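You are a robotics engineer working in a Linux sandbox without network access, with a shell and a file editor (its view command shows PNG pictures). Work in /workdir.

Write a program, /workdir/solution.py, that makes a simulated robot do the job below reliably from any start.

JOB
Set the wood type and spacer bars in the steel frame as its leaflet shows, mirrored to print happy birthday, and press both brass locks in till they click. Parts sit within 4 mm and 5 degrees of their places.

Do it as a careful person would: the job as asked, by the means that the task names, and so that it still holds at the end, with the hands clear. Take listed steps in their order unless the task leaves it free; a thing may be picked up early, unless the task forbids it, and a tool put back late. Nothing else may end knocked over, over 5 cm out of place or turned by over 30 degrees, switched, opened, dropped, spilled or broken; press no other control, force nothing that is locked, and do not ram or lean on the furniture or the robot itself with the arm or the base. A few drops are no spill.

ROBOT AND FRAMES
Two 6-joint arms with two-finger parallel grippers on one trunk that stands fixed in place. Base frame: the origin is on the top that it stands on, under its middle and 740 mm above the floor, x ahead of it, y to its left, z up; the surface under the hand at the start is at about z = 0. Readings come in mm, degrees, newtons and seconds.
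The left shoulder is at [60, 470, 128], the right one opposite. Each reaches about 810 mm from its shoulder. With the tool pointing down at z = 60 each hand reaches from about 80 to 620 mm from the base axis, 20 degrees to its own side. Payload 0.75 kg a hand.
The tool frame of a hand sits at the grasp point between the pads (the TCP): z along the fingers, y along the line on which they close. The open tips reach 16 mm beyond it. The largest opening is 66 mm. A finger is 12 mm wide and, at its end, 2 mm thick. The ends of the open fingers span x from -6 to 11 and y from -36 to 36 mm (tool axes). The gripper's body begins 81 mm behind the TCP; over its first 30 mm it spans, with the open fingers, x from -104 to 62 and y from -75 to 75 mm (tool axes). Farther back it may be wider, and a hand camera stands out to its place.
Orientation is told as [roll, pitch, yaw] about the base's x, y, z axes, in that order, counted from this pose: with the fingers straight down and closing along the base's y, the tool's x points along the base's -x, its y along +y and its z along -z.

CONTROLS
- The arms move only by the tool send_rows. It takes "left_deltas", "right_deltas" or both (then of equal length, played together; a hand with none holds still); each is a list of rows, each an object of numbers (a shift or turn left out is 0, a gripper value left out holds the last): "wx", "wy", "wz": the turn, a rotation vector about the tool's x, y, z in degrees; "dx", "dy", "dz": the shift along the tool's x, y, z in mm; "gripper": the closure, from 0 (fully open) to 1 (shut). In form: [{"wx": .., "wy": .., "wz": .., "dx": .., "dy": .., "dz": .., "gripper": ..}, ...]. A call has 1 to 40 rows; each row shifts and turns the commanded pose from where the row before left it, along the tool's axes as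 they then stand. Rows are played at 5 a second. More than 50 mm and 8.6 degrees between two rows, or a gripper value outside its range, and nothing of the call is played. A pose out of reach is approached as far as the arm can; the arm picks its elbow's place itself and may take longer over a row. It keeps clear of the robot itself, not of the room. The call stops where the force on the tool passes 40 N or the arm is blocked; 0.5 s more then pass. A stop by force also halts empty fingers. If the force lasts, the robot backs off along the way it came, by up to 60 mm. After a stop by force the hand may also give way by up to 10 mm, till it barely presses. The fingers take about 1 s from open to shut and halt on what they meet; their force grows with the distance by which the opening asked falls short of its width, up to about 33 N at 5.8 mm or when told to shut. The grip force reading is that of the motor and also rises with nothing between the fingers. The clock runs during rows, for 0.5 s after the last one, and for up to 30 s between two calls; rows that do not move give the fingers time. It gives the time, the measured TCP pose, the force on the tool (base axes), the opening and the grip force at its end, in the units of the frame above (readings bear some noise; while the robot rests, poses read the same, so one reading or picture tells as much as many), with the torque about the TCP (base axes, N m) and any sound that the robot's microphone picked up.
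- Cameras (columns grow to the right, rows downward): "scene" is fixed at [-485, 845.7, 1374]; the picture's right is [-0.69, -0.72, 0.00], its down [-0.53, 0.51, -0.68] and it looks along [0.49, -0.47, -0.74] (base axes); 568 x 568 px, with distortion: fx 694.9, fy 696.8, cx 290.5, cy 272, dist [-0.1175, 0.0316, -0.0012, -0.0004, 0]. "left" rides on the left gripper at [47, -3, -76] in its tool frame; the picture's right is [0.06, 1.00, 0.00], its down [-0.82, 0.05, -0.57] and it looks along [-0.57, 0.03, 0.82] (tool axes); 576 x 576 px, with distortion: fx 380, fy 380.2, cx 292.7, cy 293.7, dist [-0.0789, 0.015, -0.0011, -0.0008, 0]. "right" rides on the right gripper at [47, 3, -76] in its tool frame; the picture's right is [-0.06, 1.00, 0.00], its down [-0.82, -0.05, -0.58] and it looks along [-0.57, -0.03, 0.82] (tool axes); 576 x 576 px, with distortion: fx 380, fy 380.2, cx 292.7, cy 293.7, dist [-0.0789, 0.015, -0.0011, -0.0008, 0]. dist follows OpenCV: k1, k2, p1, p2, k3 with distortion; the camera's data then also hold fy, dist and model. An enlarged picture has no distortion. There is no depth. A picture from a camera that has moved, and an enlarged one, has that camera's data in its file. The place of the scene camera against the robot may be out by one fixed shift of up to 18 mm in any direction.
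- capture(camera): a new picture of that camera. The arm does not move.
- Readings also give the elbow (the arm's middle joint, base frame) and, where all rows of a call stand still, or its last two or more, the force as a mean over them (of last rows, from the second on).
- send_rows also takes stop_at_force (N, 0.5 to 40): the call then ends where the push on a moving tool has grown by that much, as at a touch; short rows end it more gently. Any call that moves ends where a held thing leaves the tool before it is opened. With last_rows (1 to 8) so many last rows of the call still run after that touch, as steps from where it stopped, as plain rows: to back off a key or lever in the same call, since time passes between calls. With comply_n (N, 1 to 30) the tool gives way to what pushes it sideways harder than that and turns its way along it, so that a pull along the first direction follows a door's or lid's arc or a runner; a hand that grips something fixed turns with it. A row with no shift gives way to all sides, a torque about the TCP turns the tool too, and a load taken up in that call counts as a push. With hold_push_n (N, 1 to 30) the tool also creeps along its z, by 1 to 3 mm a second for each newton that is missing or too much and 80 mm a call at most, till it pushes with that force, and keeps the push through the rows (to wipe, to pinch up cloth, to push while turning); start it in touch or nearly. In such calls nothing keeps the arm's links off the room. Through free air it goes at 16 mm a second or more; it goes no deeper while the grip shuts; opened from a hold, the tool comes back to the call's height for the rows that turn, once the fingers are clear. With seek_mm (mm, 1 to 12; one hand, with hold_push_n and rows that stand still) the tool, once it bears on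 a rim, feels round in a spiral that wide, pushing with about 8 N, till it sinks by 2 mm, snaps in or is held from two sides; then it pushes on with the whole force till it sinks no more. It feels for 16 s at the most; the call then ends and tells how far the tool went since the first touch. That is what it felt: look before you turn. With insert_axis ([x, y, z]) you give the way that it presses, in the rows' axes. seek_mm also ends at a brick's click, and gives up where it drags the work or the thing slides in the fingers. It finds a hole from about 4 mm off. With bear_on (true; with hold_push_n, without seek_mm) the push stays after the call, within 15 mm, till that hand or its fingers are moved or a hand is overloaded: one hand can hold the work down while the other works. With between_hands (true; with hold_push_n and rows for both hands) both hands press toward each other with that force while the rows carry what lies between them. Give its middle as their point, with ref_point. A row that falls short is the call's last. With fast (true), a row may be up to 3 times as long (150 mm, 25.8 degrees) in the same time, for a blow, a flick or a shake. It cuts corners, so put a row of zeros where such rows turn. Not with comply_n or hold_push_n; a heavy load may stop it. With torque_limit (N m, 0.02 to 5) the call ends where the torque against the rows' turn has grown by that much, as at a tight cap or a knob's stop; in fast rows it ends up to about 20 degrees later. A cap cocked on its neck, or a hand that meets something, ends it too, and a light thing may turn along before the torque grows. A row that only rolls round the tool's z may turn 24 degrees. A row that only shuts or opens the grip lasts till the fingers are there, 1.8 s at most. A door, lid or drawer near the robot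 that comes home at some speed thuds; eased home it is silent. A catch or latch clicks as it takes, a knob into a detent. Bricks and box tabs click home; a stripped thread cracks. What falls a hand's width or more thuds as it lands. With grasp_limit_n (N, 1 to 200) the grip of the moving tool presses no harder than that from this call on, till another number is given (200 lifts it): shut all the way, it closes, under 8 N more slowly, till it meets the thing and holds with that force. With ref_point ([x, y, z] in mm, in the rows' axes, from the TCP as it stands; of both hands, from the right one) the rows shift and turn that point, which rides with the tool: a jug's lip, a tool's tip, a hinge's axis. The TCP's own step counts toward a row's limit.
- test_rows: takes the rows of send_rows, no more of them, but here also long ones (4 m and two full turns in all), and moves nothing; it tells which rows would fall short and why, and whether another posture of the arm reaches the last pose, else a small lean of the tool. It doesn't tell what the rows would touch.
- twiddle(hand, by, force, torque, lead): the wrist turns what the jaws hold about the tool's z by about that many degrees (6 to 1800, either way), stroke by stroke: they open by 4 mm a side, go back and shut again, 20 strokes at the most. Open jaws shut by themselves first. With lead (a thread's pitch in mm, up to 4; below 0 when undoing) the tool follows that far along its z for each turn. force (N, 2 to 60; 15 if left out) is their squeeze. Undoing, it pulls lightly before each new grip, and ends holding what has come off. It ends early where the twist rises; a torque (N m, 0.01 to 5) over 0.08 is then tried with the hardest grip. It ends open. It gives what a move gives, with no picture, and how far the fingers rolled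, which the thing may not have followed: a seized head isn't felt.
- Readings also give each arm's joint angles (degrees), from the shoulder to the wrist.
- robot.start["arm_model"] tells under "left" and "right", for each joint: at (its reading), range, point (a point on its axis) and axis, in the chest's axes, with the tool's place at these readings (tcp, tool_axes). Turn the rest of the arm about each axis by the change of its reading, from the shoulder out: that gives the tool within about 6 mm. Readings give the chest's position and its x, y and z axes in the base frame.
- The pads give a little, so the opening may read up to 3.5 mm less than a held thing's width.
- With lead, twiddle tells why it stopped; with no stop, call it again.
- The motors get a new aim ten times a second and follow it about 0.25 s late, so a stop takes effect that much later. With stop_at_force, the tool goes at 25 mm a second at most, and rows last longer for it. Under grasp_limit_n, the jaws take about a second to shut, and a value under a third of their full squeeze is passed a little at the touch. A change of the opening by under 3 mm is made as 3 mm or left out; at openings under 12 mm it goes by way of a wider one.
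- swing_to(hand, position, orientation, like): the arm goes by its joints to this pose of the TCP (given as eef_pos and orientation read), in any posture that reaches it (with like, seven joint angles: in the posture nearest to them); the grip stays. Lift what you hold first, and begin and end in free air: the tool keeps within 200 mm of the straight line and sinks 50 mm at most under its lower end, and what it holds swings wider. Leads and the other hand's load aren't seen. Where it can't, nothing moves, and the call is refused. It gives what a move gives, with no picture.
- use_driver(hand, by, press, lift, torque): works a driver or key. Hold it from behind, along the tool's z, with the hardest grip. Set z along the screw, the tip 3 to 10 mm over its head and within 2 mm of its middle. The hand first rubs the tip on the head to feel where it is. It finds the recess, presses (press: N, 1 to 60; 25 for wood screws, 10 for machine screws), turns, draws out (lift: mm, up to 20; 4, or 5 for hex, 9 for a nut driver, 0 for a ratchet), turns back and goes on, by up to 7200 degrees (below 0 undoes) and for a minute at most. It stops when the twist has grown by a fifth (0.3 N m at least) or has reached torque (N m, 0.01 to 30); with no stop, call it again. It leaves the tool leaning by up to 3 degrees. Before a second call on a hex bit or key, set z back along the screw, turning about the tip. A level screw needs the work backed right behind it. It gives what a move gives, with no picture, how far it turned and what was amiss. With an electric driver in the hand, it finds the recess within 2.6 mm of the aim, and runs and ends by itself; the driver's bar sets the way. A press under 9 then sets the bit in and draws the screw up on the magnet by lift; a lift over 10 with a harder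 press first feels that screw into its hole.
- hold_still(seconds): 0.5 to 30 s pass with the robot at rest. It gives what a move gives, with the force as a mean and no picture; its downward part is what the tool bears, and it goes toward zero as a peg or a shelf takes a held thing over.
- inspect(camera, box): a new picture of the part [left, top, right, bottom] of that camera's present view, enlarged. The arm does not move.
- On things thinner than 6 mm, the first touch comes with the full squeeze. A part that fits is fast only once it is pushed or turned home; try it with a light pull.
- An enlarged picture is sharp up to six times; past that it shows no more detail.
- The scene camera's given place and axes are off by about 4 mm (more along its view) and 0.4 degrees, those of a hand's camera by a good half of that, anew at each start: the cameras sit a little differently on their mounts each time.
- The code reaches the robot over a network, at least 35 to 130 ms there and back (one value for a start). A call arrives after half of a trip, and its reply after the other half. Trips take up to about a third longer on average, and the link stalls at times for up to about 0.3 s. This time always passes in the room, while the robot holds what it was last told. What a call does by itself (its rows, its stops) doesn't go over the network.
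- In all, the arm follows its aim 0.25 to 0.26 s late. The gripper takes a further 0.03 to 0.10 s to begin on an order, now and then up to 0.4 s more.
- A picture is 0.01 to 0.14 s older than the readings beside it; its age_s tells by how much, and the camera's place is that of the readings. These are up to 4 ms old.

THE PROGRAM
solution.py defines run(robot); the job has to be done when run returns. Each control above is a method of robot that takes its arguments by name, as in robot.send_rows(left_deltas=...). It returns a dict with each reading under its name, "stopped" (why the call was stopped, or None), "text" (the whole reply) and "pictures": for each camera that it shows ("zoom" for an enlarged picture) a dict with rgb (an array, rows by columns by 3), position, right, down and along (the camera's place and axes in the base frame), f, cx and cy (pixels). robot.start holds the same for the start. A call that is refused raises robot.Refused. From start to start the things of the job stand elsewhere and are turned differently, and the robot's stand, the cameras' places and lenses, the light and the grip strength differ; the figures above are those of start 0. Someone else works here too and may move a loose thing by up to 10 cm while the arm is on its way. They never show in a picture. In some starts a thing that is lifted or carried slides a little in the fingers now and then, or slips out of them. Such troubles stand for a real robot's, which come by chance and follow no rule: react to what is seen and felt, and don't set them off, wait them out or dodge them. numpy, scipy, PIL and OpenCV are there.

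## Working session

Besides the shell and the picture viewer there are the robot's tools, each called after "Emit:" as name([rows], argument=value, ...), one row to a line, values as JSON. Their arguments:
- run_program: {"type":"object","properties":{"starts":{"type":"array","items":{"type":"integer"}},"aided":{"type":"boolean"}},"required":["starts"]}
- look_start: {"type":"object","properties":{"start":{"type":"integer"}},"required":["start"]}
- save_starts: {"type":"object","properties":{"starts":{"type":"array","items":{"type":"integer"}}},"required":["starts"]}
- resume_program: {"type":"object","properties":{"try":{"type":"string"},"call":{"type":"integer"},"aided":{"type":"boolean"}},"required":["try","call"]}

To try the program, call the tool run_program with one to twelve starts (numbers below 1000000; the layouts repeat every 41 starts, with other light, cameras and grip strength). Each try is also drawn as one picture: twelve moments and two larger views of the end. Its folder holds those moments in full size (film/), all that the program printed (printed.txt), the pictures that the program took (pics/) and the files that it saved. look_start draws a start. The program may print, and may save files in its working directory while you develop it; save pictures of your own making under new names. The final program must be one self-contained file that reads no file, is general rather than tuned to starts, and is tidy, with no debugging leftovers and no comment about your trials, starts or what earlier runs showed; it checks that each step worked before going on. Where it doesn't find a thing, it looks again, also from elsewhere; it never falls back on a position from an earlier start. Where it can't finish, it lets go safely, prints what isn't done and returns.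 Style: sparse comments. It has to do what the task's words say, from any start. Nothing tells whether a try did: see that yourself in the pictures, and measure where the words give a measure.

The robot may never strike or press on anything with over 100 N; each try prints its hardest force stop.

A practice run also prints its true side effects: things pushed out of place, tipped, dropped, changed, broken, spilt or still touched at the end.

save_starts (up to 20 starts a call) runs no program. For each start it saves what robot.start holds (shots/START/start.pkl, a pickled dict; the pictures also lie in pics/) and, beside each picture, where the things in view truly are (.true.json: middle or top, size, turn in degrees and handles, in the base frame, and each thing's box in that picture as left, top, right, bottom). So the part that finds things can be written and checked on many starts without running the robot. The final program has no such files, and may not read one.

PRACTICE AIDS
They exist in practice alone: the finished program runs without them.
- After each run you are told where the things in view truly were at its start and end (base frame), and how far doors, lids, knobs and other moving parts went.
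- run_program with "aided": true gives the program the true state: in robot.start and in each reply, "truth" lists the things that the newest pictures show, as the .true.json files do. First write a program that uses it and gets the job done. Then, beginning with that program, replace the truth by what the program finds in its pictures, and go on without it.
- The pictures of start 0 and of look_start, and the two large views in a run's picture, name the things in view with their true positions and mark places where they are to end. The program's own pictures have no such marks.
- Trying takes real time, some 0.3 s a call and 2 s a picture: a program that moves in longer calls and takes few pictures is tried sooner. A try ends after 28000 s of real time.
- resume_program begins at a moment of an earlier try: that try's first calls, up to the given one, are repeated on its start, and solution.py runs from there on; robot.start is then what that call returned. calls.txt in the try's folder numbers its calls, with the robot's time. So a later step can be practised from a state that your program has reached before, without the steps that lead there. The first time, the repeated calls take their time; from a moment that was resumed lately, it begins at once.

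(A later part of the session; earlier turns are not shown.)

```bash
cd /workdir; ls w w/src; wc -l w/src/*
```

```text
w:
a.png
base.py
bound.pkl
build.py
cal.pkl
cal1.pkl
cal1.py
cal2.py
cfg.py
collect1.py
data.py
dev.py
e1.py
ed.py
ev.pkl
fing.py
fing2.py
fing3.py
kin.py
lib.py
meas.pkl
mont.py
oracle.py
plan.png
plan.py
probe.py
runlib.py
src
src_023
stats.py
t
t1.py
t2.py
t3.py
t_cal.py
t_col.py
t_col2.py
t_eval.py
t_eval2.py
t_find.py
t_geo.py
t_glyph.py
t_lock.py
t_meas.py
t_plan.py
t_play.py
t_prof.py
t_reach.py
t_rep.py
t_surv.py
t_x.py
vis.py
x1.py
x_short.py

w/src:
a_geom.py
b_shapes.py
c_view.py
c_wfind.py
d_arm.py
e_bench.py
f_fetch.py
g_job.py
  128 w/src/a_geom.py
  132 w/src/b_shapes.py
  169 w/src/c_view.py
  227 w/src/c_wfind.py
  254 w/src/d_arm.py
  261 w/src/e_bench.py
  288 w/src/f_fetch.py
  220 w/src/g_job.py
 1679 total
```

```bash
cd /workdir/w; cat src/a_geom.py src/b_shapes.py src/c_view.py
```

```text
import copy
import itertools

import cv2
import numpy as np
from numpy.lib.stride_tricks import sliding_window_view
from numpy.linalg import inv, norm
from scipy.spatial.transform import Rotation

cv2.setNumThreads(1)


class Failure(Exception):
    """The job cannot be finished."""


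class Mishap(Exception):
    """A step went wrong and is to be tried again."""


def Rx(deg):
    c, s = np.cos(np.radians(deg)), np.sin(np.radians(deg))
    return np.array([[1, 0, 0], [0, c, -s], [0, s, c]])


def Ry(deg):
    c, s = np.cos(np.radians(deg)), np.sin(np.radians(deg))
    return np.array([[c, 0, s], [0, 1, 0], [-s, 0, c]])


def Rz(deg):
    c, s = np.cos(np.radians(deg)), np.sin(np.radians(deg))
    return np.array([[c, -s, 0], [s, c, 0], [0, 0, 1]])


EYE = np.eye(3)
DOWN = np.diag([-1.0, 1.0, -1.0])


def pose(R=EYE, p=(0, 0, 0)):
    T = np.eye(4)
    T[:3, :3], T[:3, 3] = R, p
    return T


def shift(x=0, y=0, z=0):
    return pose(EYE, (x, y, z))


def apply(T, P):
    return np.asarray(P, float) @ T[:3, :3].T + T[:3, 3]


def turn(deg):
    return cv2.Rodrigues(np.radians(np.asarray(deg, float)))[0]


def twist(v):
    return pose(turn(v[3:]), v[:3])


def untwist(T):
    return np.r_[T[:3, 3], Rotation.from_matrix(T[:3, :3]).as_rotvec(degrees=True)]


def heading(T):
    return np.degrees(np.arctan2(T[1, 0] - T[0, 1], T[0, 0] + T[1, 1]))


def level(T, z):
    return pose(Rz(heading(T)), (*T[:2, 3], z))


def unit(v):
    return v / (norm(v, axis=-1, keepdims=True) + 1e-12)


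def angle(a, b):
    return np.degrees(np.arccos(np.clip(unit(a) @ unit(b), -1, 1)))


def span(x0, x1, y0, y1, z0, z1):
    """A box as (pose, half sizes)."""
    return shift((x0 + x1) / 2, (y0 + y1) / 2, (z0 + z1) / 2), np.abs([x1 - x0, y1 - y0, z1 - z0]) / 2


def moved(T, boxes):
    return [(T @ B, half) for B, half in boxes]


def grid(*axes):
    return np.array(list(itertools.product(*axes)), float)


CORNERS = grid(*[(-1, 1)] * 3)


def corners(box):
    return apply(box[0], CORNERS * box[1])


def distance(P, box):
    """Signed distance of points from a box."""
    d = np.abs((P - box[0][:3, 3]) @ box[0][:3, :3]) - box[1]
    return norm(np.maximum(d, 0), axis=-1) + np.minimum(d.max(-1), 0)


def hidden(P, eye, boxes):
    out = np.zeros(len(P), bool)
    for T, half in boxes:
        a = (P - T[:3, 3]) @ T[:3, :3]
        d = (eye - P) @ T[:3, :3] + 1e-9
        t1, t2 = (0.15 - half - a) / d, (half - 0.15 - a) / d
        near, far = np.minimum(t1, t2).max(1), np.maximum(t1, t2).min(1)
        out |= (near < far) & (far > 0) & (near < 1)
    return out


def along(segments, step):
    """Points and directions sampled along line segments."""
    P, D = [], []
    for a, b in np.asarray(segments, float):
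        n = max(1, round(norm(b - a) / step))
        P.append(a + np.outer((np.arange(n) + 0.5) / n, b - a))
        D.append(np.tile(unit(b - a), (n, 1)))
    return np.vstack(P), np.vstack(D)




# Measures in mm. A part's x runs up its letter, its z out of its face; its origin is the body's middle.
ROWS = (("flower", "Y", "P", "P", "A", "H", "flower"), ("Y", "A", "D", "H", "T", "R", "I", "B"))
WIDTHS = dict(flower=28, H=22, A=24, P=20, Y=20, B=21, I=12, R=22, T=19, D=22)
SLAB = 9.0
FLOOR, RIM = 5.0, 15.0
FAR, SIDE, TEETH, NEAR, NOTCH = 66.7, 82.0, -54.7, -68.8, (17.0, 63.0)
OUTER = (80.6, 96.0)
WOOD, INK, BRASS, ORANGE = range(8, 12)


def bowl(stem, tip, top, bottom):
    r = min((top - bottom) / 2, 8.5)
    a = np.radians(np.arange(0, 181, 12))
    arc = np.column_stack([tip + r * (1 - np.sin(a)), np.where(a < np.pi / 2, top - r, bottom + r) + r * np.cos(a)])
    return [(stem, top), *arc, (stem, bottom)]


def stem(u):
    return [(u, -18), (u, 18)]


GLYPHS = dict(
    H=[stem(-7.1), stem(7.1), [(-7, 0), (7, 0)]],
    I=[stem(0)],
    T=[stem(0), [(-9, 12.6), (9, 12.6)]],
    Y=[[(-7, 18), (0, -2), (7, 18)], [(0, -2), (0, -18)]],
    A=[[(-8.5, -18), (0, 16), (8.5, -18)], [(-5, -6.2), (5, -6.2)]],
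    P=[stem(6), bowl(6, -5.7, 12.6, -1.6)],
    R=[stem(7), bowl(7, -6.7, 12.6, -0.5), [(-0.3, -0.5), (-7.7, -18)]],
    B=[stem(6.5), bowl(6.5, -5.5, 12.6, 0.6), bowl(6.5, -6.5, 0.6, -12.6)],
    D=[stem(7), bowl(7, -7, 12.6, -12.6)],
)


def ink_of(name, half, k=8):
    """The dark marks on a part's face, drawn at k pixels per mm as seen from above."""
    mid = np.array([half[1], half[0]]) * k
    im = np.zeros((2 * mid[::-1]).astype(int) + 1, np.uint8)

    def px(uv):
        return np.round(mid + np.multiply(uv, (k, -k))).astype(np.int32)

    if name == "flower":
        for r, size, a in [(0, 2.7, 0)] + [(7.1, 3.15, np.radians(30 + 60 * i)) for i in range(6)]:
            cv2.circle(im, px((r * np.cos(a), r * np.sin(a))).tolist(), round(size * k), 1, -1)
    elif name in GLYPHS:
        cv2.polylines(im, [px(line) for line in GLYPHS[name]], False, 1, round(3.7 * k))
        im[:5 * k // 2] = im[-5 * k // 2:] = im[:, :2 * k] = im[:, -2 * k:] = 0
    return im, lambda p: ((mid - p) / k)[..., ::-1]


class Shape:
    """A thing's edges (points P, directions D) and its solid boxes."""

    def __init__(self, segments, solids, step):
        self.P, self.D = along(segments, step)
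        self.solids = solids


class Part(Shape):
    def __init__(self, name, size, relief, colour):
        self.name, self.half, self.relief = name, np.array(size) / 2, relief
        self.kind = name if name in ("bar", "lock") else "block"
        self.twofold = name in ("flower", "H", "I", "bar", "lock")
        self.bulk = shift(z=relief / 2), self.half + (0, 0, relief / 2)
        ends = CORNERS * self.half
        segments = [(a, b) for a, b in itertools.combinations(ends, 2) if (a != b).sum() == 1]
        super().__init__(segments, [(shift(), self.half)], 4 if name == "bar" else 2)
        self.rim = along(segments, 8 if name == "bar" else 4)
        self.body = len(self.P)
        ink, to_mm = ink_of(name, self.half)
        top = self.half[2] + relief
        for c in cv2.findContours(ink, cv2.RETR_LIST, cv2.CHAIN_APPROX_NONE)[0]:
            xy = to_mm(c[:, 0])
            d = np.roll(xy, -5, 0) - np.roll(xy, 5, 0)
            keep = [i for i in range(8, len(xy), 20) if norm(d[i]) > 1.1]
            self.P = np.vstack([self.P, np.column_stack([xy[keep], np.full(len(keep), top)])])
            self.D = np.vstack([self.D, np.column_stack([unit(d[keep]), np.zeros(len(keep))])])
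        spots = []
        for axis, s in itertools.product(range(3), (-1, 1)):
            if (axis, s) == (2, 1) and ink.any():
                continue
            grids = [np.linspace(-h + 2.5, h - 2.5, max(2, round(h / 4))) for h in self.half]
            grids[axis] = [s * self.half[axis]]
            face = list(itertools.product(*grids))
            spots += [(*p, *(s * EYE[axis]), 4 * self.half.prod() / self.half[axis] / len(face), colour) for p in face]
        for area, z, kind, least in ((ink, top, INK, 9), (1 - ink, top - relief / 3, colour, 11)) if ink.any() else ():
            depth = cv2.distanceTransform(np.pad(area, 1), cv2.DIST_L2, 3)[1:-1, 1:-1]
            found = []
            while depth.max() >= min(least, 1.2 * 8 * relief + 1):
                v, u = np.unravel_index(depth.argmax(), depth.shape)
                found.append(to_mm(np.array([u, v])))
                cv2.circle(depth, (int(u), int(v)), 30, 0, -1)
            spots += [(*p, z, 0, 0, 1, area.sum() / 64 / len(found), kind) for p in found]
        self.spots = np.array(spots)
        uv = grid(*(np.arange(12, n - 8, 10) for n in ink.shape[::-1])).astype(int)
        self.pattern = cv2.blur(ink.astype(np.float32), (7, 7))[uv[:, 1], uv[:, 0]]
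        self.face = np.column_stack([to_mm(uv), np.full(len(uv), top)])

    def drop(self, R):
        """How far the part reaches below its origin when turned by R."""
        return -corners((pose(R) @ self.bulk[0], self.bulk[1]))[:, 2].min()


def frame_shape():
    (X, Y), (n0, n1) = OUTER, NOTCH
    half = [(FAR, SIDE), (TEETH, SIDE), (TEETH, n1), (NEAR, n1), (NEAR, n0), (TEETH, n0)]
    inner = half + [(x, -y) for x, y in half[::-1]]
    segments = []
    for ring, low in (([(X, Y), (X, -Y), (-X, -Y), (-X, Y)], 0), (inner, FLOOR)):
        segments += [((*a, z), (*b, z)) for a, b in zip(ring, ring[1:] + ring[:1]) for z in (low, RIM)]
    walls = [(FAR, X, -Y, Y), (-X, NEAR, -Y, Y), (-X, X, SIDE, Y), (-X, X, -Y, -SIDE),
             (-X, TEETH, -n0, n0), (-X, TEETH, n1, Y), (-X, TEETH, -Y, -n1)]
    return Shape(segments, [span(*w, 0, RIM) for w in walls] + [span(-X, X, -Y, Y, 0, FLOOR)], 4)


def finger_shape(opening, length=45):
    segments = []
    for s in (-1, 1):
        y, z = s * opening / 2, 16 - length
        back = y + s * 0.04 * length
        segments += [((-1.5, y, 16), (8.6, y, 16)), ((-1.5, y, 16), (-1.5 - 0.17 * length, back, z)),
                     ((8.6, y + s * 1.5, 16), (8.6 + 0.24 * length, y + s * (1.5 + 0.32 * length), z))]
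    return Shape(segments, [], 1.5)


FRAME = frame_shape()
PARTS = {name: Part(name, (34, w, 20), 3, WOOD) for name, w in WIDTHS.items()}
PARTS["bar"] = Part("bar", (17, 162, 15), 0, ORANGE)
PARTS["lock"] = Part("lock", (13, 45, 22), 0, BRASS)


def finger_points(opening, grow=0.0):
    """The corners of the two fingers in the tool frame."""
    out = []
    for s in (-1, 1):
        out.append(np.array([(x, s * (opening / 2 + y), 16 - d)
                             for d in (-grow, 85) for x in (-1.5 - grow - 0.17 * d, 8.6 + grow + 0.24 * d)
                             for y in (0.04 * d - grow, 1.5 + grow + 0.32 * d)]))
    return out


def sample(im, uv, mode=cv2.INTER_LINEAR):
    flat = uv.reshape(-1, uv.shape[-2], 2).astype(np.float32)
    return cv2.remap(im, flat, None, mode).reshape(uv.shape[:-1] + im.shape[2:])


class View:
    """An undistorted picture and the pose T of its camera."""

    def __init__(self, pic, T):
        self.T, self.f, self.c = T, pic["f"], np.array([pic["cx"], pic["cy"]])
        self.K = np.array([[self.f, 0, self.c[0]], [0, self.f, self.c[1]], [0, 0, 1]])
        lens = self.K.copy()
        lens[1, 1] = pic.get("fy", self.f)
        self.rgb = cv2.undistort(np.ascontiguousarray(pic["rgb"]), lens, np.array(pic.get("dist", [0.0] * 5)), None, self.K)
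        self.log = cv2.GaussianBlur(np.log(self.rgb.astype(np.float32) + 25), (0, 0), 0.7)
        self.free = self.all()

    def all(self):
        return np.pad(np.ones(np.subtract(self.rgb.shape[:2], 6), np.uint8), 3)

    def unmasked(self):
        view = copy.copy(self)
        view.free = self.all()
        return view

    @property
    def eye(self):
        return self.T[:3, 3]

    def pixels(self, Pc):
        return Pc[..., :2] / np.maximum(Pc[..., 2:], 5) * self.f + self.c

    def project(self, P):
        return self.pixels(apply(inv(self.T), P))

    def cover(self, mask, P, value=0):
        """Paints over the hull of some points."""
        Pc = apply(inv(self.T), P)
        front, back = Pc[Pc[:, 2] >= 6], Pc[Pc[:, 2] < 6]
        cuts = [a + (b - a) * (a[2] - 6) / (a[2] - b[2]) for a in front for b in back]
        if len(front):
            cv2.fillConvexPoly(mask, cv2.convexHull(np.round(self.pixels(np.array([*front, *cuts]))).astype(np.int32)), value)

    def sees(self, P):
        return sample(self.free, self.project(P)[None], cv2.INTER_NEAREST)[0] > 0

    def edge_offsets(self, uv, t, sigma):
        """How far from each point, across its edge, the picture has an edge, and how clear that is."""
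        n = t[:, ::-1] * (1, -1)
        s = np.arange(-int(2 * sigma) - 2, int(2 * sigma) + 2.1, 0.5)
        Q = uv[:, None] + n[:, None] * s[:, None]
        line = sum(sample(self.log, Q + t[:, None] * k) for k in (-1.5, 0, 1.5)) / 3
        free = sample(self.free, Q, cv2.INTER_NEAREST)
        G = norm(line[:, 4:] - line[:, :-4], axis=2)
        a, b, c = G[:, :-2], G[:, 1:-1], G[:, 2:]
        peak = np.tanh(b / 0.25) * (b >= a) * (b > c) * free[:, 5:-1] * free[:, 1:-5]
        k = (peak * np.exp(-0.5 * (s[3:-3] / sigma) ** 2)).argmax(1)
        a, b, c, peak = (m[np.arange(len(k)), k] for m in (a, b, c, peak))
        return n, s[3:-3][k] + 0.25 * (a - c) / np.minimum(a - 2 * b + c, -1e-6) * (peak > 0), peak

    def fit(self, shape, T, cov, sigmas=(4, 2.5, 1.5, 1), others=(), mean=None):
        """Moves a shape from T onto the picture's edges; cov is the doubt of mean, in the shape's axes."""
        mean, prior = T if mean is None else mean, inv(cov)
        seen = ~hidden(shape.P, apply(inv(T), self.eye), shape.solids) & ~hidden(apply(T, shape.P), self.eye, others)
        seen &= self.sees(apply(T, shape.P))
        P, D = shape.P[seen], shape.D[seen]
        if len(P) < 8:
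            return Fit(T, np.zeros((6, 6)), seen, np.zeros(len(P)))
        for sigma in sigmas:
            M = inv(self.T) @ T
            Pc = apply(M, P)
            uv = self.pixels(Pc)
            n, r, clear = self.edge_offsets(uv, unit(self.pixels(Pc + 0.5 * D @ M[:3, :3].T) - uv), sigma)
            g = (np.column_stack([n, -(n * Pc[:, :2]).sum(1) / Pc[:, 2]]) * self.f / Pc[:, 2:]) @ M[:3, :3]
            J = np.hstack([g, np.radians(np.cross(P, g))])
            pull, x = prior @ untwist(inv(mean) @ T), np.zeros(6)
            for _ in range(4):
                w = clear * np.exp(-0.5 * (r / sigma) ** 2) / (1 + (2 * (r - J @ x) / sigma) ** 2) / sigma ** 2
                info = J.T @ (J * w[:, None])
                x = np.linalg.solve(info + prior, J.T @ (w * r) - pull)
            T = T @ twist(x)
        return Fit(T, info, seen, clear * np.exp(-0.5 * ((r - J @ x) / sigma) ** 2))


class Fit:
    def __init__(self, T, info, seen, match):
        self.T, self.info, self.seen, self.match = T, info, seen, match
        self.quality = match.sum() / (len(match) + 5)


def doubt(*sigmas):
    return np.diag(np.square(np.array(sigmas, float)))


class Plan:
    """A view laid out flat on the level z around a centre, with maps of its edges by direction."""

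    def __init__(self, view, centre, z, reach, mm):
        self.view, self.z, self.mm = view, z, mm
        self.size = 2 * int(reach / mm) + 1
        self.origin = np.asarray(centre[:2], float) - mm * (self.size // 2)
        W = inv(view.T)
        self.H = view.K @ np.column_stack([W[:3, 0] * mm, W[:3, 1] * mm, apply(W, (*self.origin, z))])
        blur = 0.4 * mm * view.f / norm(view.eye - (*centre[:2], z))
        self.free = self.warp(view.free, cv2.INTER_NEAREST)
        soft = cv2.GaussianBlur(self.warp(cv2.GaussianBlur(view.log, (0, 0), blur)), (0, 0), 0.7)
        gx, gy = cv2.Sobel(soft, -1, 1, 0) / 8, cv2.Sobel(soft, -1, 0, 1) / 8
        xx, xy, yy = ((a * b).sum(2) for a, b in ((gx, gx), (gx, gy), (gy, gy)))
        clear = np.tanh(np.sqrt(xx + yy) / 0.07) * cv2.erode(self.free, np.ones((3, 3))) / (xx + yy + 1e-9)
        self.maps = []
        for a in np.arange(8) * np.pi / 4:
            agree = np.maximum((xx - yy) * np.cos(a) + 2 * xy * np.sin(a), 0) * clear
            self.maps.append(agree.astype(np.float32))

    def warp(self, im, mode=cv2.INTER_LINEAR):
        return cv2.warpPerspective(im, self.H, (self.size,) * 2, flags=mode | cv2.WARP_INVERSE_MAP)

    def flat(self, P):
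        eye = self.view.eye
        xy = eye[:2] + (P[..., :2] - eye[:2]) * (self.z - eye[2]) / (P[..., 2:] - eye[2])
        return (xy - self.origin) / self.mm

    def edges(self, P, D):
        """Places and map numbers of edge points."""
        uv = self.flat(P)
        t = self.flat(P + D) - uv
        return uv, np.round(np.arctan2(t[..., 0], -t[..., 1]) / (np.pi / 8)).astype(int) % 8


def search_frame(view, guess, reach=130):
    """The frame's pose in a view whose camera pose is still rough."""
    plan = Plan(view, guess, SLAB + RIM, reach + 150, 2.0)
    maps = [cv2.GaussianBlur(m, (0, 0), 0.8) for m in plan.maps]
    n, found = int(reach / 2), []
    for yaw, z in itertools.product(range(-20, 21, 4), (-15, 0, 15)):
        T = pose(Rz(yaw), (*guess[:2], SLAB + z))
        keep = ~hidden(FRAME.P, apply(inv(T), view.eye), FRAME.solids)
        uv, k = plan.edges(apply(T, FRAME.P[keep][::2]), FRAME.D[keep][::2] @ T[:3, :3].T)
        uv = np.clip(np.round(uv).astype(int), n, plan.size - n - 1)
        score = sum(maps[c][v - n:v + n + 1, u - n:u + n + 1] for (u, v), c in zip(uv, k)) / len(k)
        i, j = np.unravel_index(score.argmax(), score.shape)
        found.append((score.max(), shift(2 * (j - n), 2 * (i - n)) @ T))
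    fits = []
    for _, T in sorted(found, key=lambda f: -f[0])[:6]:
        for sigmas in ((6, 5, 4, 3), (3, 2, 1.5, 1, 1)):
            fit = view.fit(FRAME, T, doubt(20, 20, 20, 5, 5, 5), sigmas)
            T = fit.T
        fits.append(fit)
    return max(fits, key=lambda f: f.match.sum())


def track(view, shape, T, cov, others=(), spread=2.0):
    """A shape's pose in a view, near T."""
    starts = spread * np.array([(0, 0, 0), (1, 1, 0), (1, -1, 0), (-1, 1, 0), (-1, -1, 0), (0, 0, 1), (0, 0, -1)])
    sigmas = max(3, spread * view.f / norm(view.eye - T[:3, 3])), 3, 2, 1.5, 1
    fits = [view.fit(shape, T @ shift(*d), cov, sigmas, others, T) for d in starts]
    return max(fits, key=lambda f: f.match.sum())
```

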